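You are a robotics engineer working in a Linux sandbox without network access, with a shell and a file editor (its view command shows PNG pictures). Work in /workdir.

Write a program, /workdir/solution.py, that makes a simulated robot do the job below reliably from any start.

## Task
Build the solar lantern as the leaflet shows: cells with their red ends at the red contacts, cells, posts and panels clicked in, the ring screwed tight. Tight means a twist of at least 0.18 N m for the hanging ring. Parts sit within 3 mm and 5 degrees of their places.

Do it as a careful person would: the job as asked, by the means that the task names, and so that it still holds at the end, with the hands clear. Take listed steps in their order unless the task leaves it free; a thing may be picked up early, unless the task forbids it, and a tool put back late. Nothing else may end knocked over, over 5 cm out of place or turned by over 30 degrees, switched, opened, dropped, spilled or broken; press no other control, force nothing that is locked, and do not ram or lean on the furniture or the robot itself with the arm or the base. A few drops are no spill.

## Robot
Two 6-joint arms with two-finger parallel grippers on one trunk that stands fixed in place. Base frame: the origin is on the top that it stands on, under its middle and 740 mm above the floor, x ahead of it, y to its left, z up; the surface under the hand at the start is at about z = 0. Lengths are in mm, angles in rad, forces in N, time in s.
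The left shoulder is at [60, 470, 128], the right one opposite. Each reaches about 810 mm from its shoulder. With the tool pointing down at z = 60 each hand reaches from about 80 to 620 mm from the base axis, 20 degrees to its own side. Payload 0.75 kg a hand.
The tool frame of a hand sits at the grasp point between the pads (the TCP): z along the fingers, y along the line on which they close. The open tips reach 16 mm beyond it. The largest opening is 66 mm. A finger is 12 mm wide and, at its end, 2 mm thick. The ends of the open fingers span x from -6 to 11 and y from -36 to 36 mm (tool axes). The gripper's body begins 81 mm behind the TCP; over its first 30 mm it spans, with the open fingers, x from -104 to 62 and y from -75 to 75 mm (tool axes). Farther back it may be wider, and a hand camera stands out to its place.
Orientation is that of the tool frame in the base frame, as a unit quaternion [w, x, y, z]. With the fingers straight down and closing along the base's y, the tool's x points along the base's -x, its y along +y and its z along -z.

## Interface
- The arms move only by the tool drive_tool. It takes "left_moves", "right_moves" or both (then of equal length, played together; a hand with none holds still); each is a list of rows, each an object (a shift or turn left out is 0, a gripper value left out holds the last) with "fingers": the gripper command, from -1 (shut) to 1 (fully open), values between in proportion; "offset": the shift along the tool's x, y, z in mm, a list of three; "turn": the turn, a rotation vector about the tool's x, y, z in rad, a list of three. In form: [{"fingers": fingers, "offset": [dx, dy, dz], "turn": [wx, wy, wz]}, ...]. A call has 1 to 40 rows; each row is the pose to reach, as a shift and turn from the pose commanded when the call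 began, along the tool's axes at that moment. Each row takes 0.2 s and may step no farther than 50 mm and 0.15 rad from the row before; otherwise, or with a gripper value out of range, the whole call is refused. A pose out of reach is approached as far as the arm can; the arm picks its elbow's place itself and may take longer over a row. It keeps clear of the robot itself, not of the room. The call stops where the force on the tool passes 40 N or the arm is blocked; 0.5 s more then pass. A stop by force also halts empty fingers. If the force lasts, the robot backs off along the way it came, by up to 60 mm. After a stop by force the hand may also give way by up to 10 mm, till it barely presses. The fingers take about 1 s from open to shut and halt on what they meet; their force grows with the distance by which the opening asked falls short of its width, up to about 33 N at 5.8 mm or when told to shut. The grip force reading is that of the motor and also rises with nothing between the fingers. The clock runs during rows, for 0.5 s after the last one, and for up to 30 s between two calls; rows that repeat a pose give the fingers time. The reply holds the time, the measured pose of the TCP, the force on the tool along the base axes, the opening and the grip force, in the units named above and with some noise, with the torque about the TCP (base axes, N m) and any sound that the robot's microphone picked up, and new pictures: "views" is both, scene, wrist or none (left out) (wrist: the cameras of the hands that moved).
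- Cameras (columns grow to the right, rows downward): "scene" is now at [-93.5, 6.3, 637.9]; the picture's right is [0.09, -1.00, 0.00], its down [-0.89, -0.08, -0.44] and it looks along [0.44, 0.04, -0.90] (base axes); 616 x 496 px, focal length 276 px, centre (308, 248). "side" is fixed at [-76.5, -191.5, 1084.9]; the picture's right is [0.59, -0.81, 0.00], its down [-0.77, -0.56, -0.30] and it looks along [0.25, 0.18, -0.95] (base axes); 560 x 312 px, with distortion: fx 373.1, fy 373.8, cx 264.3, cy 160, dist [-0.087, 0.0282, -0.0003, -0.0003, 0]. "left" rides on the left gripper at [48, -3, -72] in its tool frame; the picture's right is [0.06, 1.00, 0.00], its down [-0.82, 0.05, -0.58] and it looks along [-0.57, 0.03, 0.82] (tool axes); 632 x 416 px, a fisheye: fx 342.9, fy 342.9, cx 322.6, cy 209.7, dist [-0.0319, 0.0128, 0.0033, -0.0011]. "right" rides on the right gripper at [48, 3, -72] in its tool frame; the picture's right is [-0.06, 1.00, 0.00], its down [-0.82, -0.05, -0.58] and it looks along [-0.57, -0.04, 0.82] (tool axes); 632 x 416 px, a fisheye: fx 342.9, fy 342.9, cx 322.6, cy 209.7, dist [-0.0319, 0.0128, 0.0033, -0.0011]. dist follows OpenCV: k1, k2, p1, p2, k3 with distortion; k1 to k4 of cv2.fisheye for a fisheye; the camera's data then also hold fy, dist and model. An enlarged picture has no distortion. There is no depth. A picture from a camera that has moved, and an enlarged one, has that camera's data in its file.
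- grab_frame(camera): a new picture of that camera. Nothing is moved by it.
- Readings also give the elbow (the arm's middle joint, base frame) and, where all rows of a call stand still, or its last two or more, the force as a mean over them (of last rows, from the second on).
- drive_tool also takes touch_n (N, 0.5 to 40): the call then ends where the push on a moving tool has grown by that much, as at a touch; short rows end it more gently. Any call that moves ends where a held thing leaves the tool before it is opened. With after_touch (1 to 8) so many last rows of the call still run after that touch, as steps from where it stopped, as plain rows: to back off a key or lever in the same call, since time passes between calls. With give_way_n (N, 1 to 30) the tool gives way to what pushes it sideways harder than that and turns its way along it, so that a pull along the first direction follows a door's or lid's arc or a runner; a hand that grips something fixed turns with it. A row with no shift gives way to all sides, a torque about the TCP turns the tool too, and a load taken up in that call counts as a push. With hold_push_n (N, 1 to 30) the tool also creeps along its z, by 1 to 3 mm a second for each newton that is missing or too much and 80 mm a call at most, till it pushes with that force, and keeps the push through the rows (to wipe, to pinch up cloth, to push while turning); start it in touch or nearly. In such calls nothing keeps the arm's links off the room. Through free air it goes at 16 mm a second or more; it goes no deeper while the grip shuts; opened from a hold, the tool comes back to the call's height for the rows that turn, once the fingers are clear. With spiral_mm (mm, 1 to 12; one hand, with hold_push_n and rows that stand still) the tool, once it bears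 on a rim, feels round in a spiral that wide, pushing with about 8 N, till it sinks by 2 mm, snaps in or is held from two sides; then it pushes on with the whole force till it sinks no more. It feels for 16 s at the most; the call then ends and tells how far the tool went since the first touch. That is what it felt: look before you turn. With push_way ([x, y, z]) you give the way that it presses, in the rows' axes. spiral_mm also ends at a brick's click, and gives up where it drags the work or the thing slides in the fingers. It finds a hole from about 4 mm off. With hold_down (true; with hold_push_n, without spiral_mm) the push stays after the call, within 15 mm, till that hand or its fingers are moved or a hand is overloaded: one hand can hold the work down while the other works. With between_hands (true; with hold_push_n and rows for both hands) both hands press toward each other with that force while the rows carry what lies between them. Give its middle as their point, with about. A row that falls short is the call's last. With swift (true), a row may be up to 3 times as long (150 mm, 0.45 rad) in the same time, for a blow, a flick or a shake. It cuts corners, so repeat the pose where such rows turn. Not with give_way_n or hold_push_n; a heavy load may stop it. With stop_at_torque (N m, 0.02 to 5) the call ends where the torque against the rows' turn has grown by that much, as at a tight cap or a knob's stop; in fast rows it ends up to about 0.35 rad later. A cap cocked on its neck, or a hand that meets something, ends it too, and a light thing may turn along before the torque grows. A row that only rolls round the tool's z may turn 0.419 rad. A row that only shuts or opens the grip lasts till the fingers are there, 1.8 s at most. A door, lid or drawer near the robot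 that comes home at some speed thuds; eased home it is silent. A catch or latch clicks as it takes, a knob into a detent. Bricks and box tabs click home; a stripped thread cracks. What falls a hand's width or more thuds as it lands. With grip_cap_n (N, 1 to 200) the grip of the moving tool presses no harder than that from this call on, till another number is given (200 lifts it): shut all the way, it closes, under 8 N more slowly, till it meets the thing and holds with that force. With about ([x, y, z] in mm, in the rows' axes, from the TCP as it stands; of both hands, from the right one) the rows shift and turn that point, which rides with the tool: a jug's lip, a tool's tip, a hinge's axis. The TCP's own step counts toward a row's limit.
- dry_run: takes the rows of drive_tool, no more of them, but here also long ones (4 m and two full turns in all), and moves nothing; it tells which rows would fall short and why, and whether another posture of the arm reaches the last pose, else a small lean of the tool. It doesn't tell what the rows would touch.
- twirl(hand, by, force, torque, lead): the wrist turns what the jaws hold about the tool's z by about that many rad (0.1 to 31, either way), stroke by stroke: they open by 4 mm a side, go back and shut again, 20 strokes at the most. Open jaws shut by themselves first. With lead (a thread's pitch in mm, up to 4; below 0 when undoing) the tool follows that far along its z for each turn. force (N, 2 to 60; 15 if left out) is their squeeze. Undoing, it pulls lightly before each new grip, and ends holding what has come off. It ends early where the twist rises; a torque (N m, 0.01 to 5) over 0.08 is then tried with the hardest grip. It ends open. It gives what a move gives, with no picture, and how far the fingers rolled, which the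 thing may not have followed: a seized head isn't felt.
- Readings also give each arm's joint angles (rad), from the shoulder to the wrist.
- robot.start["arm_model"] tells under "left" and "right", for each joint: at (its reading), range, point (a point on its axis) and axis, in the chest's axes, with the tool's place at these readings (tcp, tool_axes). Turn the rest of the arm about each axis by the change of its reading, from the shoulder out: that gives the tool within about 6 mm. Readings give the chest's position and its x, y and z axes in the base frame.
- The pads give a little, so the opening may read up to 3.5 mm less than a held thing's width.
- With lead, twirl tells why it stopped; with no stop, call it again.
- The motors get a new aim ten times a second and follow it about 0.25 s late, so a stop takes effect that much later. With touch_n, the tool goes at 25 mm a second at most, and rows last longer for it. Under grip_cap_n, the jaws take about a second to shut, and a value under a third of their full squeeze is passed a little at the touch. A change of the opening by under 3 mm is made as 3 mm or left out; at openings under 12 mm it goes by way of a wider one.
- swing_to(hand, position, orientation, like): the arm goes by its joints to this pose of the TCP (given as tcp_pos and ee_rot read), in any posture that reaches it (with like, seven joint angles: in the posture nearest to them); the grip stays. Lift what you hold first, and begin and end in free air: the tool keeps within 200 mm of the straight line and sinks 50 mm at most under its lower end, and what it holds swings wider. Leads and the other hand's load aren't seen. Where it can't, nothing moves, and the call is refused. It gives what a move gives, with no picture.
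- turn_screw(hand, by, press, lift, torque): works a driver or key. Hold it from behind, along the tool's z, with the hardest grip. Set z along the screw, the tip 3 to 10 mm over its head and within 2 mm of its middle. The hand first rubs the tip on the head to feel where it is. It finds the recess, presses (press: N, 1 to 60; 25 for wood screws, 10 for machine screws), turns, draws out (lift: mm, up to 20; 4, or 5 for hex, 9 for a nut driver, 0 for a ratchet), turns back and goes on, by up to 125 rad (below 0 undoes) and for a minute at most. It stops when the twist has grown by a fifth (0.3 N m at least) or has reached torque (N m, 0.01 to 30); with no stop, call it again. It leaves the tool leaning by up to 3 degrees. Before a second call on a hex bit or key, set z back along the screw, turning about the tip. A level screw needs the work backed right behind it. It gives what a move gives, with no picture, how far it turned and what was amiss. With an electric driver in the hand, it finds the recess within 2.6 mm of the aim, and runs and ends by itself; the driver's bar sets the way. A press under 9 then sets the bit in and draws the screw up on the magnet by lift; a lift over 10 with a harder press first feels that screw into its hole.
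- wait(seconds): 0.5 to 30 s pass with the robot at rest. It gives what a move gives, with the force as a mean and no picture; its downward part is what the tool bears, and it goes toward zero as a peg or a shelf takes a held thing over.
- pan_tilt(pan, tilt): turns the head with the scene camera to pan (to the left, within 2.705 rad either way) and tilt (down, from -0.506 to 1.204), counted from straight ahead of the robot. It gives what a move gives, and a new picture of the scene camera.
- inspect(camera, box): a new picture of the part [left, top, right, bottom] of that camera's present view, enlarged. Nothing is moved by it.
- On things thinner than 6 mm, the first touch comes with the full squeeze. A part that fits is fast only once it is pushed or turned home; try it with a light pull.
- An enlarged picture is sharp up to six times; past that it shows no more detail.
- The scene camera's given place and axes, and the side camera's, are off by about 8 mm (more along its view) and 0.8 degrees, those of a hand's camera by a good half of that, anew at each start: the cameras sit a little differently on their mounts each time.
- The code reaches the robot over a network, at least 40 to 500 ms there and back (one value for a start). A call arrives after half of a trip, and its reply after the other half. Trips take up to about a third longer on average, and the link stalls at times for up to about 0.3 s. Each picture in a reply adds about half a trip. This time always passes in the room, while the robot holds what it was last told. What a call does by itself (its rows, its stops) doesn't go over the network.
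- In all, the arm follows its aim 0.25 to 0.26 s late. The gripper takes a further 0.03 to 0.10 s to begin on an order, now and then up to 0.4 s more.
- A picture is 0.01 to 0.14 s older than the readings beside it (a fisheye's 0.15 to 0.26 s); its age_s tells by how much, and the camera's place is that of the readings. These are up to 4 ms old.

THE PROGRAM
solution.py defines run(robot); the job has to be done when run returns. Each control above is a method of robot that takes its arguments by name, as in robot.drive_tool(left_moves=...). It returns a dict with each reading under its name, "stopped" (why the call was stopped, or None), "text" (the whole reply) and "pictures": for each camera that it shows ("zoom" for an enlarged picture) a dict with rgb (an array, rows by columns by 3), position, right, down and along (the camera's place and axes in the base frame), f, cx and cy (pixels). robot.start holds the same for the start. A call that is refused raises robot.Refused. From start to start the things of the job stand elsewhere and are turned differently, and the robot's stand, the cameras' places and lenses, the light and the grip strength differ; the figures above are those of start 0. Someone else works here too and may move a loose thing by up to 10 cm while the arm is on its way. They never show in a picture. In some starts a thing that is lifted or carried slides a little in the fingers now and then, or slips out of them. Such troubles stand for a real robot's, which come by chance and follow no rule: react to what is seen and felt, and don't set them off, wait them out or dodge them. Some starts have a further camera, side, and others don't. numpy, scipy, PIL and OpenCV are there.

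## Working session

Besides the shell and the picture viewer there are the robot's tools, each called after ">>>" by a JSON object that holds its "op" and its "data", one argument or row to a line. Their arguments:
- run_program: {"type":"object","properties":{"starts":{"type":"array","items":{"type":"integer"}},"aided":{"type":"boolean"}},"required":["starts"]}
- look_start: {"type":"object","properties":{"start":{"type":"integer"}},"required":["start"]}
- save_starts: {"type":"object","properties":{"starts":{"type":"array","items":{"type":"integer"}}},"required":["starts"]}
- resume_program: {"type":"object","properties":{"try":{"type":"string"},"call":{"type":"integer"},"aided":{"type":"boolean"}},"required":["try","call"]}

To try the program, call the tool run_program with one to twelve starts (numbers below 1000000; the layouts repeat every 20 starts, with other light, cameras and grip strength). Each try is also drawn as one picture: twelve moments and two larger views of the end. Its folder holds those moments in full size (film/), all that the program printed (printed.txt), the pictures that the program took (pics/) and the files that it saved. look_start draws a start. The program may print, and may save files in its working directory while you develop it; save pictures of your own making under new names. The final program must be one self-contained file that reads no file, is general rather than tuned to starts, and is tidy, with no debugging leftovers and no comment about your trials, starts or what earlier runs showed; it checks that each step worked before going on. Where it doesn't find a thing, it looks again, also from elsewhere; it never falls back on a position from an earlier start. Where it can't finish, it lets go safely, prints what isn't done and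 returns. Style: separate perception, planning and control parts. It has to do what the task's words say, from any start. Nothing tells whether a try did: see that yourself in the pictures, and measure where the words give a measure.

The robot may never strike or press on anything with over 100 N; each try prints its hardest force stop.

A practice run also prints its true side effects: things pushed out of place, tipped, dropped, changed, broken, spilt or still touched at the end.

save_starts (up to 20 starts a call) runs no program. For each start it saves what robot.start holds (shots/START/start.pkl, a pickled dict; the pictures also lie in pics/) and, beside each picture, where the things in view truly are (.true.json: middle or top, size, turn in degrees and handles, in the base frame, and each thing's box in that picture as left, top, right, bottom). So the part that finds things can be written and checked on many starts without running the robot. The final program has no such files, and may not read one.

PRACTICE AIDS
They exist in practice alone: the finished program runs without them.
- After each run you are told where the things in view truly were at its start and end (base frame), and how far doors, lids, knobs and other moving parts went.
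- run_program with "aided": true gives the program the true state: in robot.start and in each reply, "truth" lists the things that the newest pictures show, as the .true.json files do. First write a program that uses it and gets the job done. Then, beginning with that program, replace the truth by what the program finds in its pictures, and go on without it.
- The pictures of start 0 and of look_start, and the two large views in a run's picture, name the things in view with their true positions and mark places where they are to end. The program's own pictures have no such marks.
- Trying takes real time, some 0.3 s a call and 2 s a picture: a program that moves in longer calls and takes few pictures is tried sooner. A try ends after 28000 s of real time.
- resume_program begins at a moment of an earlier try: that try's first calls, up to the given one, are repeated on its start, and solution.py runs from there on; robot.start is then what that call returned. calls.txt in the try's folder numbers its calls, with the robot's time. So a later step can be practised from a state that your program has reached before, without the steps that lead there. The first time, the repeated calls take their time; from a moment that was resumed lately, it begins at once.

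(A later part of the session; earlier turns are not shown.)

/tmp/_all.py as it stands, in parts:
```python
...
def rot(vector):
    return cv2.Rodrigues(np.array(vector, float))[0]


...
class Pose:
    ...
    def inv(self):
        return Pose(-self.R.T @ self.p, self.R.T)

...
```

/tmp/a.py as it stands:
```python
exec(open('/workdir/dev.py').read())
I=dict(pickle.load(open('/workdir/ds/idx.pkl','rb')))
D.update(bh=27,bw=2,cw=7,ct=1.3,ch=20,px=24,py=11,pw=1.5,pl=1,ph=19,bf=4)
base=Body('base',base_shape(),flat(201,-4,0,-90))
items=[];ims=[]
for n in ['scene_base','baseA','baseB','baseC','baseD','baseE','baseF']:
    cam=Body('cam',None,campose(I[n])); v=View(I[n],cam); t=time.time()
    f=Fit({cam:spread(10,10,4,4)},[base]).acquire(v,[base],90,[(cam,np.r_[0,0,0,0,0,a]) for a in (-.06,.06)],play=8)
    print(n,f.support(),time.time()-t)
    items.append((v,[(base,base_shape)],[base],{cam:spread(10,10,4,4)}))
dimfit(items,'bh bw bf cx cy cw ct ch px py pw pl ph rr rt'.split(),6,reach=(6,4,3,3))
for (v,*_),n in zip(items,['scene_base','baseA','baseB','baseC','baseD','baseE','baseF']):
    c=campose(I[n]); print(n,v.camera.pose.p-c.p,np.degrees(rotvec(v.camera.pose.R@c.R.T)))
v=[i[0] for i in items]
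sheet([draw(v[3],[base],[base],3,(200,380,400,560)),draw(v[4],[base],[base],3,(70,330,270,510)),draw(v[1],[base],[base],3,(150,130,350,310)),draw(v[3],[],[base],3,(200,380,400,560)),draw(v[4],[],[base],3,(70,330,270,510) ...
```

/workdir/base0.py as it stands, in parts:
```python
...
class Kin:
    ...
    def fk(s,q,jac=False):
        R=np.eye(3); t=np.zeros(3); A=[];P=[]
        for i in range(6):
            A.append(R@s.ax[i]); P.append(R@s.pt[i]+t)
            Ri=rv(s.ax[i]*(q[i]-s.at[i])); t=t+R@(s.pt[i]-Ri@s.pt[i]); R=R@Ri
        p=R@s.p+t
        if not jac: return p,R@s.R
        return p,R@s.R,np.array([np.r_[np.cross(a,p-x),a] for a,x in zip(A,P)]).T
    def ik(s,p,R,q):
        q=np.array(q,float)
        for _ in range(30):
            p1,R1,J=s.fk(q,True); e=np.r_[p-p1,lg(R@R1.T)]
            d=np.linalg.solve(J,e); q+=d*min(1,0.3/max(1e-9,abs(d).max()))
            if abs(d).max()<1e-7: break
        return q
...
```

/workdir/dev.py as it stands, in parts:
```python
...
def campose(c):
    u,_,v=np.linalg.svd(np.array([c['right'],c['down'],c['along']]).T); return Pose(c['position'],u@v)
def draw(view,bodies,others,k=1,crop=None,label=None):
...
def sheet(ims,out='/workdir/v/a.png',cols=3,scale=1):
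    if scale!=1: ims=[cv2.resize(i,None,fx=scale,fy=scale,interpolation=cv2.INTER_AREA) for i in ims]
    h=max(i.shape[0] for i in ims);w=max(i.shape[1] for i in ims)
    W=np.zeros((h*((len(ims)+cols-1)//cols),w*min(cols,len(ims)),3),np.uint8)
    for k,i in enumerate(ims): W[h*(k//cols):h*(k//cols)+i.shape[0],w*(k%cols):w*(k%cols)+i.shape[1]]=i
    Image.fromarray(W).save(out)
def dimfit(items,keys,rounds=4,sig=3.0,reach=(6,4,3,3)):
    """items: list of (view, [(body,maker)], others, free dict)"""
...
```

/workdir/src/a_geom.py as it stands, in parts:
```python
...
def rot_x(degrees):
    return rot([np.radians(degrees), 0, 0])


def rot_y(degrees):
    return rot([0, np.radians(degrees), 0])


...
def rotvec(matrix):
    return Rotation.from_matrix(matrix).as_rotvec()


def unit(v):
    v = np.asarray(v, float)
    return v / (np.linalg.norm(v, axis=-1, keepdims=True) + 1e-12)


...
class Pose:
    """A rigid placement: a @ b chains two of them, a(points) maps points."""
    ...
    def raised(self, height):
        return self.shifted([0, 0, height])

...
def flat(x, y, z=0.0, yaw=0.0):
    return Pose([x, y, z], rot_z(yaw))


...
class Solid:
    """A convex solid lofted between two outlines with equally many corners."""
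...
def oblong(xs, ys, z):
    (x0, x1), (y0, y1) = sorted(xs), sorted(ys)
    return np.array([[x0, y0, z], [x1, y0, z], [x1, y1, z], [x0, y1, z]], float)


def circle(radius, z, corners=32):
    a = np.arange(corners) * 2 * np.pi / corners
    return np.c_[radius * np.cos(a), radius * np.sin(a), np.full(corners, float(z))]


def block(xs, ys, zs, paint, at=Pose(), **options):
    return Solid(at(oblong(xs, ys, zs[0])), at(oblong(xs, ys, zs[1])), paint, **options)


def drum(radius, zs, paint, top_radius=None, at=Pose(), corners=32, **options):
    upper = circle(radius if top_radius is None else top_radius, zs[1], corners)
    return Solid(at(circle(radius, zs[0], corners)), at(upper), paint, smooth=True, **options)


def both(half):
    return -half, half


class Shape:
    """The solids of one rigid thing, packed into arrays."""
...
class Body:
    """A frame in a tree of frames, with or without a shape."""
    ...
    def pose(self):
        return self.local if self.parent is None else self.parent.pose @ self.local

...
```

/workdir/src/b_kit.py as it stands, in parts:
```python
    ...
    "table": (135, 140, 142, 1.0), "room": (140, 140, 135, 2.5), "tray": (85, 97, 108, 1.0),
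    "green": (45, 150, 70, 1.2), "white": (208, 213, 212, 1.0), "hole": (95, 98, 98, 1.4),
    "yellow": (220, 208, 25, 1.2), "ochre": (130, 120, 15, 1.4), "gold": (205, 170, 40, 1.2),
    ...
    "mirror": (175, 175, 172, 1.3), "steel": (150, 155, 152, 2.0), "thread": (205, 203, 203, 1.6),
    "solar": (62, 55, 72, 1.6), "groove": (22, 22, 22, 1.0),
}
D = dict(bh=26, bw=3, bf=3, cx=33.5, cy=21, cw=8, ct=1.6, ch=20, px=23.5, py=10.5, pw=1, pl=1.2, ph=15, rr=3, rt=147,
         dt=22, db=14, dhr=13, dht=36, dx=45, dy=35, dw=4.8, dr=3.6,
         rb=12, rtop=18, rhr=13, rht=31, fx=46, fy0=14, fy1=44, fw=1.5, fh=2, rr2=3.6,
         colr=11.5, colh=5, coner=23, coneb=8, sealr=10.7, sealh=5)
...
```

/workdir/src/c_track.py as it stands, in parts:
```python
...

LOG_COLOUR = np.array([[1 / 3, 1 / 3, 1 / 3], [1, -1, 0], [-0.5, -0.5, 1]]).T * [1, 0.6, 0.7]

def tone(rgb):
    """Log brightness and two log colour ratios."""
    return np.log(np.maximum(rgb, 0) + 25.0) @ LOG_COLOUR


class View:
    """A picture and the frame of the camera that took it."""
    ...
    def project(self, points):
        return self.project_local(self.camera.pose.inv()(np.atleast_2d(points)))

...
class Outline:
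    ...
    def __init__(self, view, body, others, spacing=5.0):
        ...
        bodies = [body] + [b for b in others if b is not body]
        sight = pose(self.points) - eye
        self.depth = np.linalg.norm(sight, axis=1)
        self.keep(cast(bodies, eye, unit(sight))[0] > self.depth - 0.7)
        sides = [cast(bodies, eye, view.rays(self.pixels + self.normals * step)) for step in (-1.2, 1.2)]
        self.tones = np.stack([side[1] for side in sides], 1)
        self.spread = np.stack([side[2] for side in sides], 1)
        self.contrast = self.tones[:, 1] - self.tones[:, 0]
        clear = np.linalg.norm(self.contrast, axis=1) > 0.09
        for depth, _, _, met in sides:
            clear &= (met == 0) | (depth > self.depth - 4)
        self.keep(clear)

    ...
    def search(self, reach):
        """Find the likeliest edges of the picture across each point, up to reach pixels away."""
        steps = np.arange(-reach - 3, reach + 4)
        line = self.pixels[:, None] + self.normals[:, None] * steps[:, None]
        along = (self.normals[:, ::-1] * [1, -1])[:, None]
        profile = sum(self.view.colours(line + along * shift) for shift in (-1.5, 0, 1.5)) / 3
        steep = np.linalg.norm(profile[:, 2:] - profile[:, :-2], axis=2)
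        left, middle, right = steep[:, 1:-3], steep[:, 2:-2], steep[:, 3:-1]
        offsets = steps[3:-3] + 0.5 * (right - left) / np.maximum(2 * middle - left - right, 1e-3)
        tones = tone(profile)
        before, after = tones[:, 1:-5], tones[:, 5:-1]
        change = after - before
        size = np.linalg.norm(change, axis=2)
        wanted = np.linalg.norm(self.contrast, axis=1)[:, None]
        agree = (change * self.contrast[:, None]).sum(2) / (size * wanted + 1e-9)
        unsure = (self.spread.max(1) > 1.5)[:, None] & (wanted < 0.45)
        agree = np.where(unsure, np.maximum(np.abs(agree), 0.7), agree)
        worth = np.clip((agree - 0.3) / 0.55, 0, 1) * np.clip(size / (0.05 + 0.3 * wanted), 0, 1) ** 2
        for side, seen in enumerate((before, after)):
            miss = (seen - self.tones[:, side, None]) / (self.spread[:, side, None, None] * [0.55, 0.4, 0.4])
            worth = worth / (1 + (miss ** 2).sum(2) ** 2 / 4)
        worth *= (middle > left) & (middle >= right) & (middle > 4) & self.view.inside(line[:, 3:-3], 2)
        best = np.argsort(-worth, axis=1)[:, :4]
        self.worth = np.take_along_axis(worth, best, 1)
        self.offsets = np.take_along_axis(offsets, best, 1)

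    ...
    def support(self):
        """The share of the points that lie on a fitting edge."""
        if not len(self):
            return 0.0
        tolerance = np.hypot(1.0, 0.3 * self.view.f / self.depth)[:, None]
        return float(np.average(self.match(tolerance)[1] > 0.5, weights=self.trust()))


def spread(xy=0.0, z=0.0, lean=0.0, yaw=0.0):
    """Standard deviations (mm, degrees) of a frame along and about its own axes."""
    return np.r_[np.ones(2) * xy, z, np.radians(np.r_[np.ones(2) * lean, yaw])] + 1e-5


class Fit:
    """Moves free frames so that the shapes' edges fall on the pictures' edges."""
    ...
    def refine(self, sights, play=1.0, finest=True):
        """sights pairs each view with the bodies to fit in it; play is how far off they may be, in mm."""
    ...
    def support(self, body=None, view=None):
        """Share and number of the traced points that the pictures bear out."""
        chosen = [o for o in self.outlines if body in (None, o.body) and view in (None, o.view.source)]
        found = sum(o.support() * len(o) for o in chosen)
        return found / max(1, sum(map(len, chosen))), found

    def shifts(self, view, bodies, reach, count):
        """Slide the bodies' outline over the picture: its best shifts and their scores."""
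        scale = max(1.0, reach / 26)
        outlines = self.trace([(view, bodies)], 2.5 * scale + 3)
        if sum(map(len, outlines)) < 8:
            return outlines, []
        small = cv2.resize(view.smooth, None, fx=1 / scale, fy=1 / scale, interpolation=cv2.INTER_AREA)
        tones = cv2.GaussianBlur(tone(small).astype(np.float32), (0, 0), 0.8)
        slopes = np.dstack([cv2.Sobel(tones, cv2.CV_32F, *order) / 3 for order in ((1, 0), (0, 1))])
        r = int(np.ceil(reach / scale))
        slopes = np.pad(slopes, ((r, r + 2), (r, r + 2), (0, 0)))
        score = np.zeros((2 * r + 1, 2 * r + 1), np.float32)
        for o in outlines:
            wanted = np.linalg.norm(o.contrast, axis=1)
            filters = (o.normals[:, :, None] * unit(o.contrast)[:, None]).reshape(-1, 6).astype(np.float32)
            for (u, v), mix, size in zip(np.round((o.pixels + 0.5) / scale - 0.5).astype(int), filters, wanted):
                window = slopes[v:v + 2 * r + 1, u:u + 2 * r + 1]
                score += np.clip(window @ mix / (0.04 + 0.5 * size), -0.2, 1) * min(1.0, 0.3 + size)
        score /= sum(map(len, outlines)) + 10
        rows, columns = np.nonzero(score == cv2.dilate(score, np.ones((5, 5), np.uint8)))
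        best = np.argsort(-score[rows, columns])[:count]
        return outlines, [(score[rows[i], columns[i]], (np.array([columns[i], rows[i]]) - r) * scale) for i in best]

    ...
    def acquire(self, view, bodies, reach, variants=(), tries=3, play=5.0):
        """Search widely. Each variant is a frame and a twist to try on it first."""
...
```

View /workdir/v/a.png

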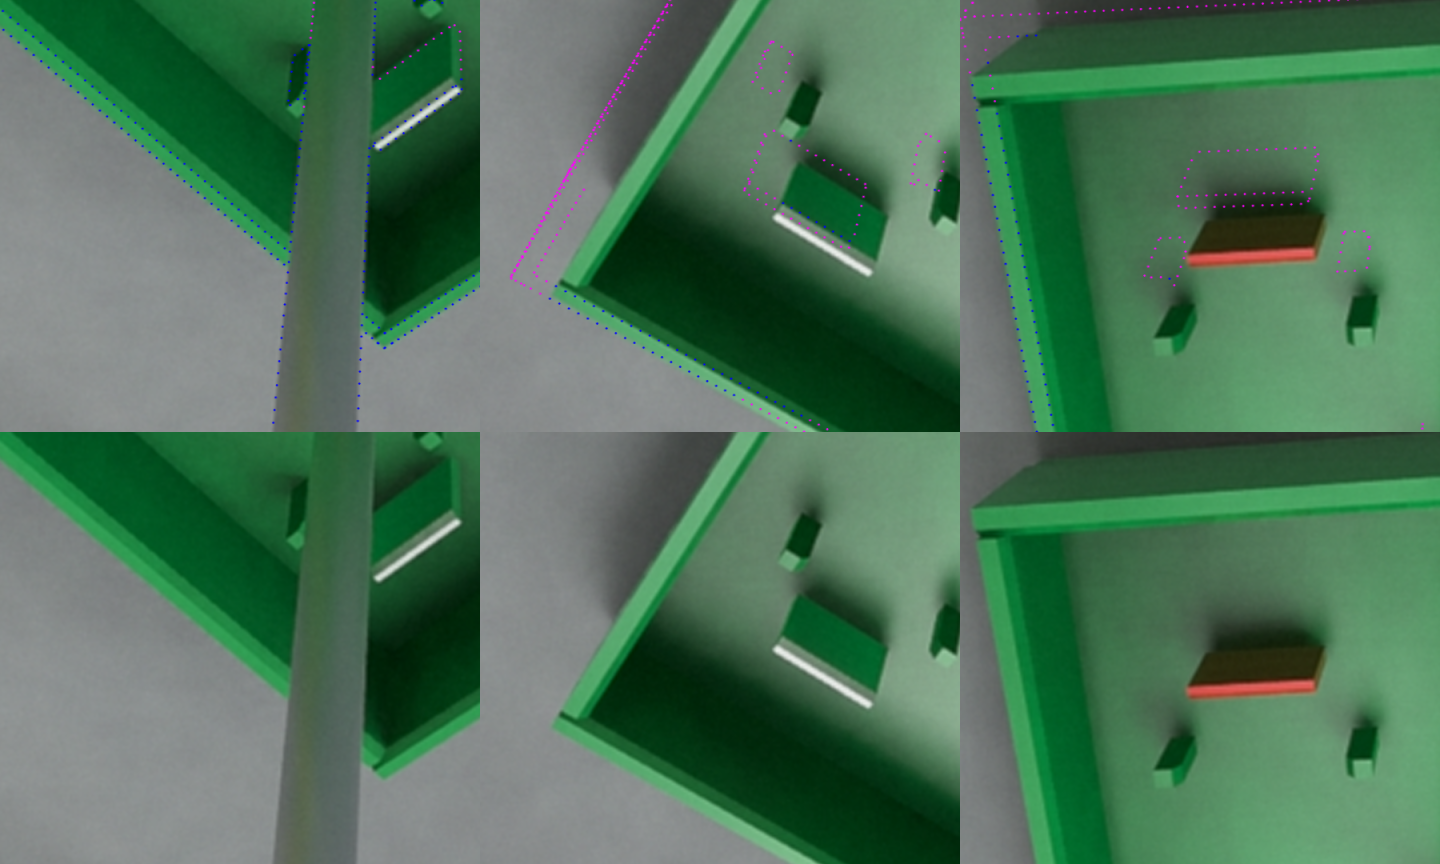

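```bash
cd /workdir; python3 - <<'E'
s=open('src/c_track.py').read()
s=s.replace("LOG_COLOUR = np.array([[1 / 3, 1 / 3, 1 / 3], [1, -1, 0], [-0.5, -0.5, 1]]).T * [1, 0.6, 0.7]","OPPONENT = np.array([[1 / 3, 1 / 3, 1 / 3], [1.3, -1.3, 0], [-0.65, -0.65, 1.3]]).T")
s=s.replace("@ LOG_COLOUR","@ OPPONENT")
s=s.replace("steep = np.linalg.norm(profile[:, 2:] - profile[:, :-2], axis=2)","steep = np.linalg.norm((profile[:, 2:] - profile[:, :-2]) @ OPPONENT, axis=2)")
s=s.replace("(middle > 4)","(middle > 2.5)")
s=s.replace("[0.55, 0.4, 0.4]","[0.55, 0.65, 0.6]")
s=s.replace("np.clip(size / (0.05 + 0.3 * wanted), 0, 1) ** 2","np.clip(size / (0.05 + 0.25 * wanted), 0, 1) ** 2")
s=s.replace("(0.04 + 0.5 * size)","(0.04 + 0.35 * size)")
open('src/c_track.py','w').write(s)
s=open('src/b_kit.py').read()
s=s.replace('"green": (45, 150, 70, 1.2)','"green": (60, 152, 82, 1.3)')
open('src/b_kit.py','w').write(s)
E
sed -i 's/^sheet.*/sheet([draw(x,[base],[base]) for x in v[1:]],scale=.7)/' /tmp/a.py; python3 /tmp/a.py
```

```text
scene_base (0.8035556934958392, 745.6996835641388) 0.2033984661102295
baseA (0.6971694226015486, 858.9127286451078) 0.16155171394348145
baseB (0.7810294589536777, 687.3059238792364) 0.17019939422607422
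baseC (0.6163645370977854, 908.5213276821356) 0.21819114685058594
baseD (0.49805271606473384, 706.2387513797926) 0.22712349891662598
baseE (0.7636864367967253, 934.7521986391918) 0.20655059814453125
baseF (0.7442121236641922, 992.0347608443682) 0.17766547203063965
bh=27.19(0.08), bw=2.08(0.02), bf=4.62(0.13), cx=33.64(0.03), cy=21.02(0.02), cw=7.04(0.04), ct=1.28(0.04), ch=19.29(0.09), px=24.04(0.04), py=11.01(0.03), pw=1.46(0.03), pl=0.92(0.05), ph=16.67(0.15), rr=3.03(0.01), rt=147.00(3.00)
scene_base [ -0.62   0.7  -10.24] [ 0.36 -0.62 -0.35]
baseA [-4.86  7.92 -1.52] [-2.11 -4.5  -1.28]
baseB [-4.38  5.05 -0.24] [-2.93 -2.71 -0.57]
baseC [-0.   11.6  -2.24] [-2.72 -4.43 -1.09]
baseD [-7.32  4.98  1.32] [-2.76 -4.38 -1.51]
baseE [-7.88  0.4  -0.47] [-0.84 -0.05 -1.17]
baseF [-8.59 -2.26  1.3 ] [-0.65  0.62 -1.14]
```

```bash
cd /workdir; python3 - <<'E'
s=open('src/b_kit.py').read()
s=s[:s.index('D = dict(')]+'''D = dict(bh=27, bw=3, bt=2, bc=25, bf=4, cx=33, ct=2, cx2=33.7, ch=20, cc=18, ph=19, pc=17, pw=1.5, pt=0.7, rt=147,
         dt=22, db=14, dhr=13, dht=36, dx=45, dy=35, dw=4.8, dr=3.6,
         rb=12, rtop=18, rhr=13, rht=31, fx=46, fy0=15, fy1=44, fw=1.5, fh=2, rr2=3.6,
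         colr=11.5, colh=5, gz0=13, gz1=58, gw=2, go=12.3, coner=23, coneb=8, coneh=3.7, sealr=10.7, sealh=5,
         pcore=3, pg=2.2, pg2=3.2, pz=91, pcz=91, pfoot=8, cred=24.5, cend=32, cr=9,
         sl=44, sw=14, st=4, sz=18, nr=11, nh=14, tR=13, tr=4.5, tz=33,
         f0=-3.5, f1=7.5, fs0=.36, fs1=.36, ft=2, fs=.42, fi=.03, fz=16)


def taper(lower, upper, paint, **options):
    return Solid(oblong(*lower), oblong(*upper), paint, **options)


def spot(radius, z, paint):
    return drum(radius, (z, z + 0.05), paint, corners=20, rims=(False, True))


def base_shape():
    d = D
    solids = [block(both(56), both(46), (0, d['bf']), "green")]
    for s in (-1, 1):
        ends, sides = (s * 56, s * (56 - d['bw'])), (s * 46, s * (46 - d['bw']))
        solids += [block(ends, both(46), (0, d['bc']), "green"), block(both(56), sides, (0, d['bc']), "green"),
                   taper((ends, both(46), d['bc']), ((s * 56, s * (56 - d['bt'])), both(46), d['bh']), "green"),
                   taper((both(56), sides, d['bc']), (both(56), (s * 46, s * (46 - d['bt'])), d['bh']), "green")]
        for y in (-21, 21):
            xs, ys = (s * d['cx'], s * (d['cx'] + d['ct'])), (y - 7, y + 7)
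            solids += [block(xs, ys, (d['bf'], d['cc']), "rust" if s > 0 else "green"),
                       taper((xs, ys, d['cc']), ((s * d['cx2'], xs[1]), ys, d['ch']), "red" if s > 0 else "frost")]
            for u in (-1, 1):
                solids.append(block((s * 23, s * 25), (y + u * (11 - d['pw']), y + u * 12.5), (d['bf'], d['ph']), "green"))
    solids += [drum(3, (3, d['rt']), "steel", corners=16, rims=(False, False)),
               drum(3, (d['rt'], 159.8), "thread", corners=16, rims=(False, False)),
               drum(3, (159.8, 161), "thread", 2, corners=16, rims=(False, True)),
               block(both(11), (-48, -46), (9, 19), "black", seen=False)]
    return Shape(solids)


def deck_shape():
    d = D
    solids = [block(both(56), both(46), (d['db'], d['dt']), "white"), drum(d['dhr'], (d['dt'], d['dht']), "white"),
              spot(d['dr'], d['dht'], "hole")]
    for s in (-1, 1):
        for t in (-1, 1):
            solids.append(block(s * d['dx'] + np.array(both(d['dw'])), t * d['dy'] + np.array(both(d['dw'])),
                                (d['dt'], d['dt'] + .05), "hole", rims=(False, True)))
    return Shape(solids)


def roof_shape():
    d = D
    solids = [block(both(60), both(50), (d['rb'], d['rtop']), "yellow"), drum(d['rhr'], (d['rtop'], d['rht']), "yellow"),
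              spot(d['rr2'], d['rht'], "ochre")]
    zs = d['rtop'], d['rtop'] + d['fh']
    for s in (-1, 1):
        solids += [block(both(d['fx']), (s * d['fy0'], s * (d['fy0'] - d['fw'])), zs, "yellow"),
                   block(both(d['fx']), (s * d['fy1'], s * (d['fy1'] + d['fw'])), zs, "yellow")]
        for t in (-1, 1):
            solids.append(block((t * d['fx'], t * (d['fx'] + d['fw'])), (s * d['fy0'], s * d['fy1']), zs, "yellow"))
    return Shape(solids)


def column_shape():
    d = D
    solids = [drum(d['colr'], (8, 64), "grey"), spot(d['colh'], 64, "hole")]
    solids += [block((10, d['go']), both(d['gw']), (d['gz0'], d['gz1']), "gold", at=flat(0, 0, 0, a)) for a in range(0, 360, 45)]
    return Shape(solids)


def cone_shape():
    return Shape([drum(D['coner'], (D['coneb'], 21.9), "tray", rims=(False, False)), drum(D['coner'], (21.9, 22), "mirror", rims=(False, True)), spot(D['coneh'], 22, "black")])


def seal_shape():
    return Shape([drum(D['sealr'], (8, 16), "red"), spot(D['sealh'], 16, "rust")])


def post_shape():
    d = D
    solids = [block(both(d['pcore']), both(d['pcore']), (d['pfoot'], d['pcz']), "groove"), block(both(4), both(4), (0, d['pfoot']), "black")]
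    for s in (-1, 1):
        for t in (-1, 1):
            rib = (s * d['pg'], s * 6), (t * d['pg'], t * 6)
            solids += [block(*rib, (d['pfoot'], d['pz']), "black"),
                       taper((*rib, d['pz']), ((s * d['pg2'], s * 6), (t * d['pg2'], t * 6), 93), "black")]
    return Shape(solids)


def pane_shape(half):
    return Shape([block(both(half), both(1.5), (0, 83), "frost")])


def cell_shape():
    d = D
    lying = Pose(R=rot_y(90))
    return Shape([drum(d['cr'], (-32.5, d['cred']), "teal", at=lying), drum(d['cr'], (d['cred'], d['cend']), "red", at=lying)])


def panel_shape():
    d = D
    return Shape([block(both(d['sl']), both(d['sw']), (d['sz'] - d['st'], d['sz']), "solar")])


def ring_shape():
    d = D
    section = circle(d['tr'], 0, 12) @ rot_x(0).T + [d['tR'], 0, 0]
    turns = [section @ rot_y(a).T + [0, 0, d['tz']] for a in np.linspace(0, 360, 19)]
    solids = [Solid(a, b, "black", smooth=True, rims=(False, False)) for a, b in zip(turns, turns[1:])]
    return Shape(solids + [drum(d['nr'], (8, 8 + d['nh']), "black")])


def finger_shape(side):
    d = D
    def section(s):
        return oblong((d['f0'] - d['fs0'] * s, d['f1'] + d['fs1'] * s), (side * d['fi'] * s, side * (d['ft'] + d['fs'] * s)), d['fz'] - s)
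    return Shape([Solid(section(0), section(52), "black", rims=(True, False)),
                  block((-27, 31), (side * 2, side * 27), (-36, -58), "black", seen=False)])
'''
s=s.replace('"solar":','"rust": (170, 75, 50, 1.8), "solar":')
open('src/b_kit.py','w').write(s)
s=open('src/c_track.py').read()
s=s.replace("        clear = np.linalg.norm(self.contrast, axis=1) > 0.09\n","""        clear = np.linalg.norm(self.contrast, axis=1) > 0.09
        clear |= (self.spread.max(1) > 1.5) & (sides[0][3] != sides[1][3])
""")
s=s.replace("""        agree = (change * self.contrast[:, None]).sum(2) / (size * wanted + 1e-9)""","""        agree = (change * unit(self.contrast)[:, None]).sum(2) / (size + 1e-9)""")
open('src/c_track.py','w').write(s)
E
cat > /tmp/a.py <<'E'
exec(open('/workdir/dev.py').read())
I=dict(pickle.load(open('/workdir/ds/idx.pkl','rb')))
M=dict(base=base_shape,deck=deck_shape,roof=roof_shape,col=column_shape,cone=cone_shape,seal=seal_shape,ring=ring_shape,pan1=panel_shape,pan2=panel_shape,
 post1=post_shape,post2=post_shape,post3=post_shape,post4=post_shape,cell1=cell_shape,cell2=cell_shape,n1=lambda:pane_shape(32.5),n2=lambda:pane_shape(32.5),w1=lambda:pane_shape(42.5),w2=lambda:pane_shape(42.5))
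P=dict(base=(201,-4,0,-90),deck=(105,-210,0,-90),roof=(230,-210,0,-90),col=(255,-330,0,-90),cone=(195,-330,0,-90),seal=(130,-330,0,-90),ring=(70,-330,0,-90),pan1=(20,-195,0,-90),pan2=(20,-305,0,-90),
 post1=(133.5,205,9,-88),post2=(131.8,255,9,-88),post3=(130.1,305,9,-88),post4=(128.5,355,9,-88),cell1=(53,222,20,-88),cell2=(49,332,20,-88),n1=(214,227,8,-88),n2=(274,229,8,-88),w1=(211,337,8,-88),w2=(271,339,8,-88))
B={n:Body(n,M[n](),flat(*P[n])) for n in M}
trays=[Body('t',Shape([block((-12,290),(-360,-130),(0,8),'tray'),block((0,305),(158,390),(0,8),'tray')]))]
ALL=list(B.values())+trays
cam=Body('scene',None,campose(I['scene_base'])); S={n:View(I['scene_'+n],cam) for n in ('base','r1','r2','l1','l2')}
f=Fit({cam:spread(10,10,1,1)},ALL); f.acquire(S['base'],[B['base']],60); f.refine([(S['base'],[B['base']]),(S['r1'],[B['roof']]),(S['r2'],[B['deck']])],5); print(cam.pose.p)
for n in ('ring','pan1','pan2'):
    g=Fit({B[n]:spread(10,0,0,3)},ALL).acquire(S['r2'],[B[n]],40); print(n,B[n].pose.p,g.support())
items=[]
def add(v,ns,fr): items.append((v,[(B[n],M[n]) for n in ns],ALL,{**fr,**{B[n]:spread(3 if n[:3] in('rin','pan') else .5,0,0,.5) for n in ns if n not in('deck',)}}))
for k,ns in dict(base=['base'],r1=['roof','deck','col','cone','seal'],r2=['deck','seal','ring','pan1','pan2','cone'],l1=['post1','post2','post3','post4'],l2=['post1','post2','post3','post4','cell1','cell2']).items(): add(S[k],ns,{cam:spread(5,5,1,1)})
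V={}
for n,ns in dict(baseA=['base'],baseB=['base'],baseC=['base'],baseD=['base'],baseE=['base'],baseF=['base'],deckA=['deck','pan1'],deckB=['deck','pan1'],roofA=['roof'],roofB=['roof'],colA=['col'],colB=['col'],coneA=['cone','col'],sealA=['seal','cone'],ringA=['seal','ring','deck'],ringB=['seal','ring','deck'],panA=['pan1','deck'],panB=['pan1','deck'],postB=['post1','post2'],postC=['post1','post2'],postA=['post1'],cellA=['cell1'],cellB=['cell1']).items():
    c0=campose(I[n]); c=Body('cam',None,c0); v=V[n]=View(I[n],c); vf=View(I[n+'_full'],c)
    if n[:4] not in('post','cell') and n not in('baseE','baseF'): c.local=Pose(c0.p+[-3,6,0],rot(np.radians([-2.5,-3,-1]))@c0.R)
    else: c.local=Pose(c0.p+[-6,0,0],c0.R)
    f=Fit({c:spread(8,8,3,3)},ALL); vis=[b for b in B.values() if b.name not in('n1','n2','w1','w2') and np.linalg.norm(b.pose.p-B[ns[0]].pose.p)<150]
    f.acquire(vf,vis,40,[(c,np.r_[0,0,0,0,0,a]) for a in (-.05,.05)]); f.refine([(vf,vis),(v,[B[x] for x in ns])],3)
    print(n,np.round(f.support(),2),c.pose.p-c0.p,np.degrees(rotvec(c.pose.R@c0.R.T)))
    add(v,ns,{c:spread(5,5,2,2)}); add(vf,[b.name for b in vis],{c:spread(5,5,2,2)})
keys=[k for k in D if k not in 'f0 f1 fs0 fs1 ft fs fi fz pt pc pfoot rt coneb'.split()]
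dimfit(items,keys,6,sig=2,reach=(12,9,6,4,3,3))
for n,b in B.items(): print(n,b.pose.p,round(b.pose.yaw,1),end='; ')
sheet([draw(V[n],list(B.values()),ALL) for n in ['deckB','roofB','colB','ringB','panB','postA']],scale=.9)
E
time python3 /tmp/a.py
```

```text
[-104.18   -0.97  619.  ]
ring [  75.46 -330.15    0.  ] (0.8117327976443721, 61.69169262097228)
pan1 [  22.78 -191.77   -0.  ] (0.7292798844428896, 131.99965908416303)
pan2 [  23.24 -308.     -0.  ] (0.720510936534051, 131.85350138573133)
baseA [   0.7  2113.63] [-4.9   7.96 -1.59] [-2.11 -4.5  -1.29]
baseB [   0.78 1423.89] [-4.27  4.7  -0.66] [-2.81 -2.68 -0.56]
baseC [   0.67 2679.12] [ 0.17 12.09 -2.57] [-2.75 -4.34 -1.24]
baseD [   0.54 2111.82] [-7.97  5.71  1.72] [-2.99 -4.56 -1.54]
baseE [   0.76 2256.47] [-7.76 -0.16 -0.3 ] [-0.69 -0.01 -1.16]
baseF [   0.75 2554.46] [-7.93 -2.79  1.43] [-0.5   0.78 -1.13]
deckA [  0.56 918.95] [ 1.3   6.71 -0.5 ] [-1.66 -4.98 -0.21]
deckB [   0.67 1041.38] [-2.11 -0.85  3.34] [-4.2  -3.48  0.15]
roofA [  0.48 688.07] [-0.72  5.05  2.67] [-3.09 -3.89 -0.14]
roofB [   0.52 1019.97] [ 5.88  8.4  -0.59] [-1.55 -4.68  0.18]
colA [  0.66 619.34] [8.3  6.47 1.12] [-4.31 -1.63 -0.22]
colB [  0.64 698.31] [15.53  6.17  3.88] [-2.75 -2.    0.3 ]
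coneA [  0.72 802.04] [4.33 4.78 3.27] [-3.66 -3.17  0.08]
sealA [  0.68 608.31] [4.85 6.21 0.84] [-2.92 -4.96  0.1 ]
ringA [  0.56 567.34] [ 4.36  7.7  -0.71] [-3.37 -5.57 -0.26]
ringB [  0.52 576.51] [10.99  4.49 -4.4 ] [-1.88 -3.46 -0.06]
panA [  0.72 754.64] [ 1.48 10.57 -1.16] [-1.31 -4.67  0.27]
panB [  0.66 704.45] [ 2.63  4.52 -1.22] [-3.59 -3.53  1.25]
postB [  0.88 815.32] [-8.24 -2.86  2.61] [-0.96  0.5  -0.45]
postC [  0.89 841.39] [-6.69  0.49  1.25] [-1.12 -0.51 -0.42]
postA [  0.88 757.12] [-7.17  0.11  1.03] [-1.05 -0.05 -0.65]
cellA [  0.78 699.1 ] [-9.11 -0.1   1.47] [-0.83  0.04 -0.47]
cellB [  0.93 594.88] [-4.6  -0.23  1.78] [-0.94 -0.21 -0.42]
bh=27.18(0.09), bw=2.09(0.02), bt=1.99(0.09), bc=27.30(0.05), bf=5.22(0.10), cx=33.12(0.02), ct=1.69(0.03), cx2=33.62(0.03), ch=19.56(0.07), cc=18.26(0.07), ph=16.98(0.11), pw=1.46(0.04), dt=23.84(0.08), db=12.10(0.09), dhr=12.84(0.05), dht=35.61(0.12), dx=46.08(0.03), dy=36.06(0.03), dw=4.43(0.02), dr=3.76(0.06), rb=13.47(0.11), rtop=18.65(0.09), rhr=16.05(0.09), rht=28.37(0.20), fx=45.39(0.07), fy0=18.30(0.06), fy1=43.96(0.06), fw=2.84(0.06), fh=2.85(0.07), rr2=2.85(0.14), colr=11.90(0.02), colh=5.06(0.04), gz0=15.45(0.12), gz1=57.28(0.09), gw=2.17(0.02), go=12.55(0.02), coner=23.01(0.02), coneh=3.71(0.04), sealr=10.95(0.01), sealh=3.34(0.03), pcore=3.04(0.03), pg=1.91(0.01), pg2=3.56(0.02), pz=89.95(0.05), pcz=92.96(0.06), cred=24.27(0.06), cend=31.30(0.07), cr=9.04(0.01), sl=45.93(0.04), sw=13.59(0.02), st=0.20(0.07), sz=17.42(0.11), nr=10.99(0.03), nh=14.00(0.16), tR=14.82(0.04), tr=3.99(0.01), tz=39.36(0.12)
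base [202.64  -4.22   0.  ] -89.5; deck [ 105. -210.    0.] -90.0; roof [ 230.13 -210.05    0.  ] -90.0; col [ 254.93 -330.03   -0.  ] -90.2; cone [ 194.91 -330.12   -0.  ] -90.0; seal [ 129.96 -330.03    0.  ] -89.9; ring [  74.97 -330.13    0.  ] -90.2; pan1 [  22.13 -191.24   -0.  ] -89.9; pan2 [  22.29 -309.05   -0.  ] -89.8; post1 [132.93 205.01   9.  ] -88.3; post2 [131.41 254.81   9.  ] -88.0; post3 [129.8  304.74   9.  ] -88.4; post4 [128.21 354.63   9.  ] -88.2; cell1 [ 52.39 222.22  20.  ] -88.3; cell2 [ 48.98 332.03  20.  ] -88.3; n1 [214. 227.   8.] -88.0; n2 [274. 229.   8.] -88.0; w1 [211. 337.   8.] -88.0; w2 [271. 339.   8.] -88.0; 
real	0m41.147s
user	1m1.426s
sys	0m0.774s
```

View /workdir/v/a.png

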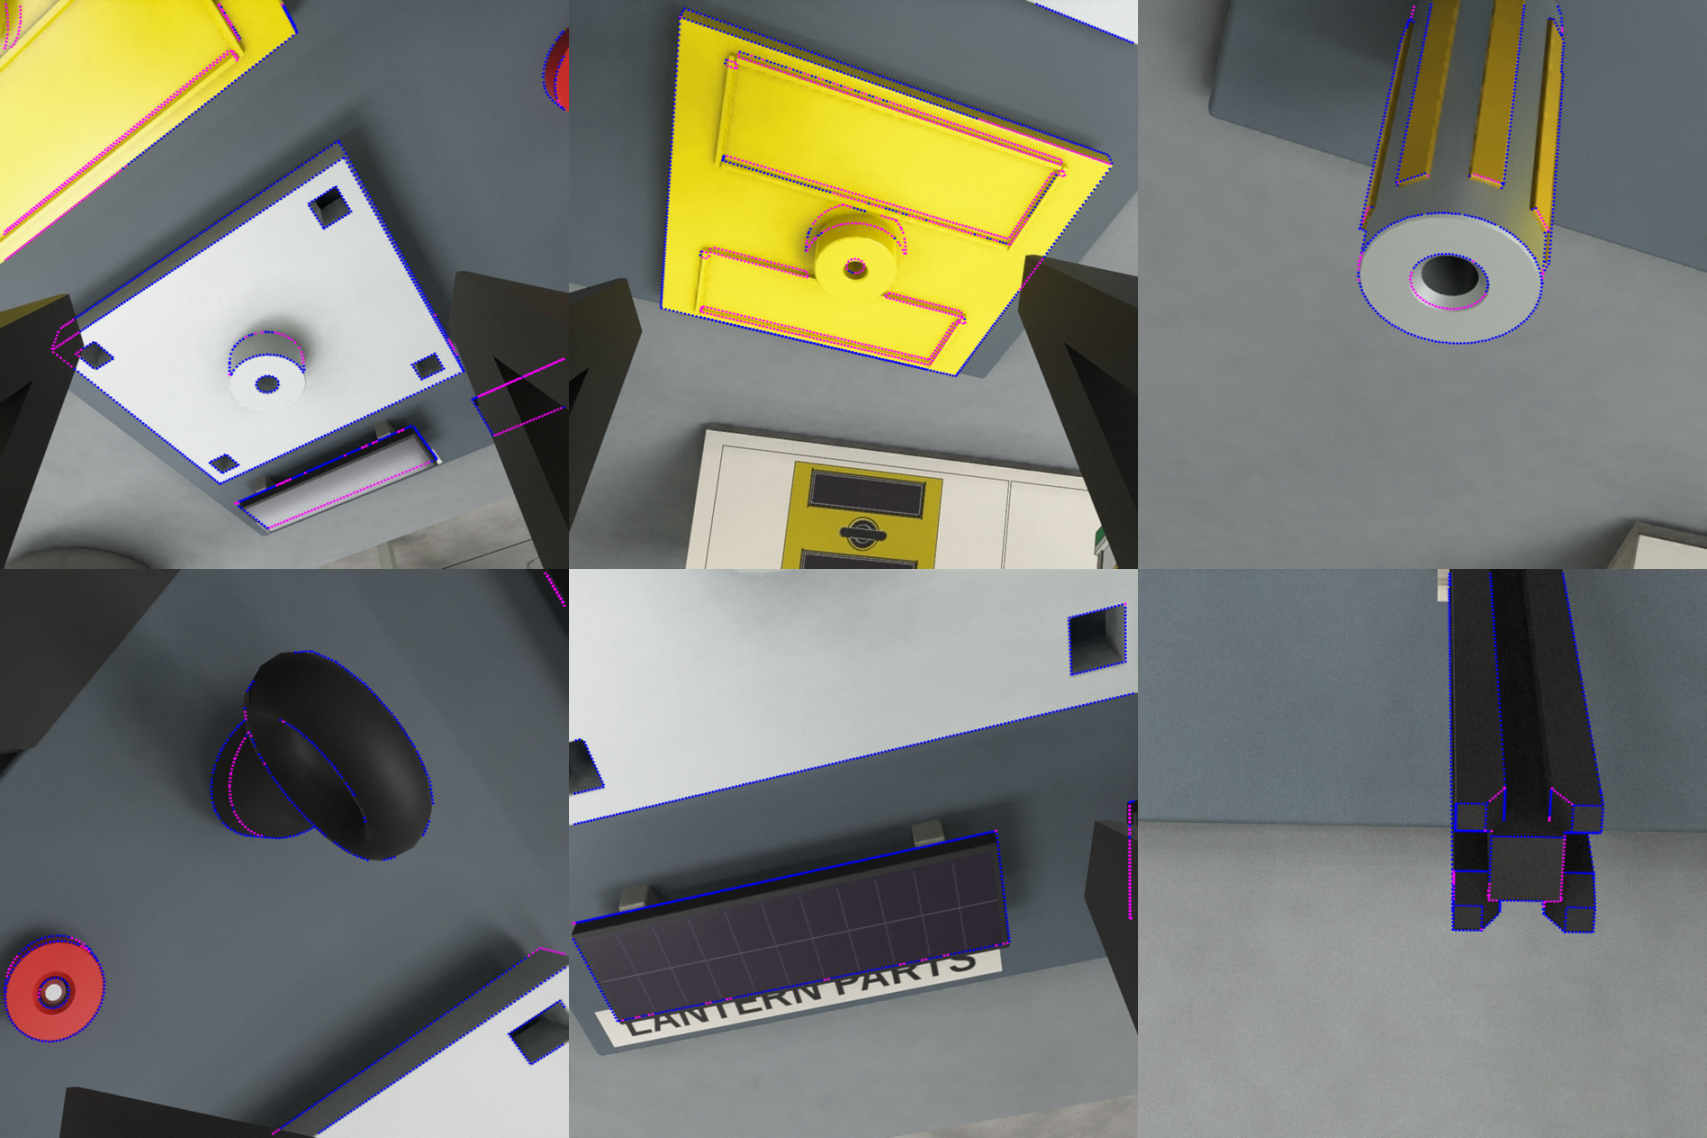

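```bash
cd /workdir; cat >> dev.py <<'E'
def rect(view,pose,xs,ys,k=6,grid=5):
    X,Y=np.meshgrid(np.arange(xs[0],xs[1],1/k),np.arange(ys[1],ys[0],-1/k))
    uv=view.project(pose(np.c_[X.ravel(),Y.ravel(),0*X.ravel()])).reshape(*X.shape,2).astype(np.float32)
    im=cv2.remap(view.rgb,uv,None,cv2.INTER_CUBIC)
    for x in range(int(np.ceil(xs[0]/grid))*grid,xs[1],grid):
        for y in range(int(np.ceil(ys[0]/grid))*grid,ys[1],grid):
            cv2.circle(im,(int((x-xs[0])*k),int((ys[1]-y)*k)),1,(255,0,0) if x%(2*grid)==0 and y%(2*grid)==0 else (0,0,255),-1)
        if x%(2*grid)==0: cv2.putText(im,str(x),(int((x-xs[0])*k)-8,12),0,.4,(255,0,255),1)
    for y in range(int(np.ceil(ys[0]/grid/2))*grid*2,ys[1],grid*2): cv2.putText(im,str(y),(0,int((ys[1]-y)*k)+4),0,.4,(255,0,255),1)
    return im
E
python3 - <<'E'
s=open('/tmp/a.py').read()
s=s.replace("M=dict(","""D.update(bh=27,bw=2.9,bt=2,bc=25,bf=5,ct=1.8,cx2=33.6,ch=19.6,ph=17,dt=24,db=12,dx=46,dy=36,dw=4.4,dr=3.7,rb=13,rtop=19,rht=31,colr=12,gz0=15.5,gz1=57,gw=2.2,go=12.6,sealr=11,sealh=5,pg=1.9,pg2=3.55,pz=90,pcz=93,cend=31.3,cred=24.3,nr=11,tR=14.9,tr=4,tz=39.3,sl=45,sw=13,sz=20,st=4,fy0=18,fw=1.5,fh=2)
M=dict(""").replace("ring=(70,","ring=(75,").replace("pan1=(20,-195","pan1=(22,-191").replace("pan2=(20,-305","pan2=(22,-309")
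s=s.replace("if k not in 'f0","if k not in 'bw bc bt rhr rht rr2 fx fy0 fy1 fw fh sealh f0").replace("reach=(12,9,6,4,3,3)","reach=(6,5,4,3,3)").replace("keys,6,","keys,4,").replace("    print(n,np.round(f.s","    0 and print(n,np.round(f.s")
s=s[:s.index('sheet(')]+'''
pickle.dump({n:(v.camera.pose.p,v.camera.pose.R) for n,v in {**V,**S}.items()},open('ds/cams.pkl','wb'))
r=B['roof'].pose; p=B['pan1'].pose
sheet([rect(V['roofA'],r.raised(21),(-5,62),(-5,52),10),rect(V['roofB'],r.raised(21),(-5,62),(-5,52),10),rect(V['panA'],p.raised(D['sz']),(-55,12),(-25,25),10),rect(V['panB'],p.raised(D['sz']),(-12,55),(-25,25),10)],cols=2)
'''
open('/tmp/a.py','w').write(s)
E
python3 /tmp/a.py
```

```text
[-103.29    1.57  619.61]
ring [  75.62 -330.95   -0.  ] (0.9425766212364485, 80.11901280509812)
pan1 [  21.85 -192.55    0.  ] (1.0, 181.0)
pan2 [  22.35 -309.13    0.  ] (1.0, 183.0)
bh=26.75(0.03), bf=4.72(0.09), cx=33.14(0.02), ct=1.71(0.03), cx2=33.64(0.03), ch=18.96(0.06), cc=17.65(0.06), ph=16.42(0.10), pw=1.45(0.04), dt=23.86(0.08), db=12.11(0.09), dhr=12.79(0.05), dht=35.67(0.12), dx=46.08(0.03), dy=36.04(0.03), dw=4.44(0.02), dr=3.74(0.05), rb=13.49(0.11), rtop=18.58(0.08), colr=11.89(0.02), colh=5.06(0.04), gz0=15.51(0.12), gz1=57.27(0.09), gw=2.17(0.02), go=12.54(0.02), coner=22.99(0.02), coneh=3.71(0.04), sealr=10.96(0.01), pcore=3.03(0.03), pg=1.92(0.01), pg2=3.56(0.02), pz=89.94(0.05), pcz=92.95(0.06), cred=24.26(0.06), cend=31.27(0.07), cr=9.03(0.01), sl=44.92(0.04), sw=13.00(0.02), st=4.70(0.06), sz=21.23(0.10), nr=10.97(0.03), nh=13.96(0.16), tR=14.82(0.04), tr=3.99(0.01), tz=39.31(0.12)
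base [202.9   -4.33   0.  ] -89.5; deck [ 105. -210.    0.] -90.0; roof [ 229.99 -210.04   -0.  ] -90.0; col [ 254.89 -330.     -0.  ] -90.1; cone [ 194.95 -330.11   -0.  ] -90.0; seal [ 130.05 -330.07    0.  ] -90.0; ring [  75.08 -330.17   -0.  ] -90.1; pan1 [  21.87 -192.     -0.  ] -90.0; pan2 [  21.84 -308.19   -0.  ] -90.0; post1 [133.12 204.74   9.  ] -88.3; post2 [131.62 254.51   9.  ] -88.0; post3 [130.  304.4   9. ] -88.4; post4 [130.44 357.5    9.  ] -87.5; cell1 [ 52.62 221.93  20.  ] -88.3; cell2 [ 49.25 331.7   20.  ] -88.3; n1 [214. 227.   8.] -88.0; n2 [274. 229.   8.] -88.0; w1 [211. 337.   8.] -88.0; w2 [271. 339.   8.] -88.0; 
```

View /workdir/v/a.png

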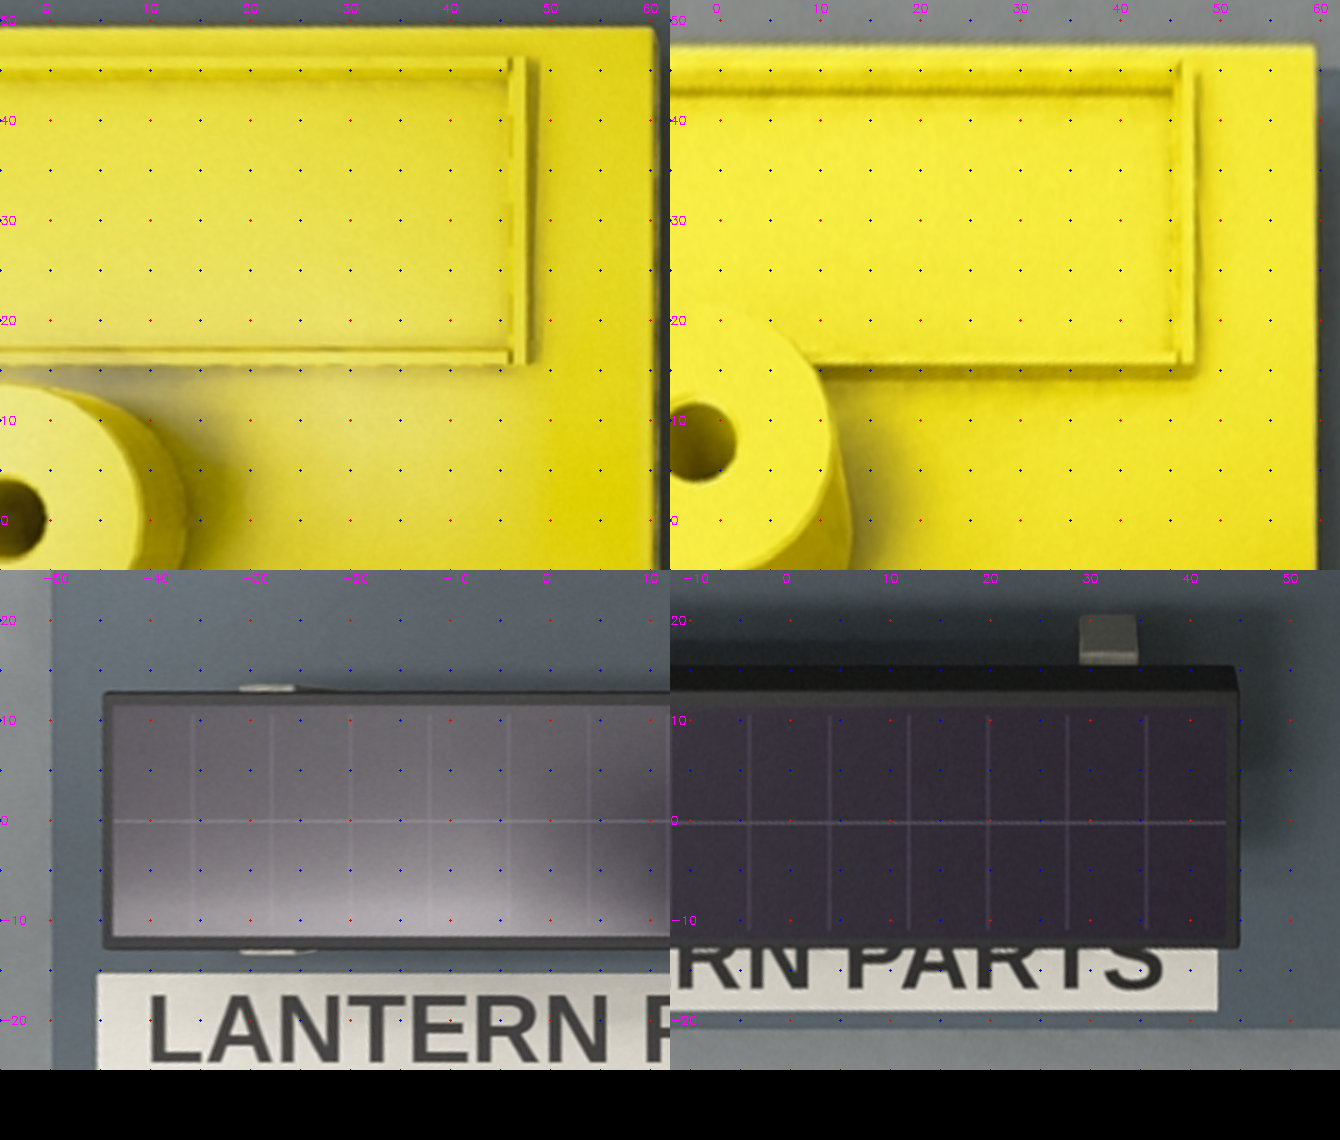

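```bash
cd /workdir
cat > /tmp/b.py <<'E'
exec(open('/workdir/dev.py').read())
import base0
from scipy.optimize import least_squares
I=dict(pickle.load(open('/workdir/ds/idx.pkl','rb'))); C=pickle.load(open('ds/cams.pkl','rb'))
st=pickle.load(open('shots/4/start.pkl','rb'))
for h in ('right','left'):
    K=base0.Kin(st,h)
    ns=[n for n in C if n in I and (h=='left')==(n[:4] in('post','cell') or n in('baseE','baseF'))]
    def res(x,show=False):
        out=[]
        for n in ns:
            q=np.array(I[n]['q'])[K.J]; rd=Pose(*I[n]['tcp']); mount=rd.inv()@campose(I[n]); q=K.ik(rd.p,rd.R,q)
            T=Pose(*K.fk(q+x[:6]))@Pose(x[6:9],rot(x[9:12]))@mount; t=Pose(*C[n])
            e=np.r_[t.p-T.p,np.degrees(rotvec(t.R@T.R.T))]; out.append(e*[1,1,1,3,3,3])
            if show: print(n,e,q)
        return np.r_[np.concatenate(out),x[:6]/.05,x[6:9]/4,x[9:]/.01]
    r=least_squares(res,np.zeros(12),loss='soft_l1'); print(h,np.degrees(r.x[:6]),r.x[6:9],np.degrees(r.x[9:])); res(r.x,True)
E
PYTHONPATH=. python3 /tmp/b.py
```

```text
Traceback (most recent call last):
  File "/tmp/b.py", line 1, in <module>
    exec(open('/workdir/dev.py').read())
    ~~~~^^^^^^^^^^^^^^^^^^^^^^^^^^^^^^^^
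  File "<string>", line 4, in <module>
  File "/tmp/_all.py", line 3, in <module>
    import cv2
ModuleNotFoundError: No module named 'cv2'
```

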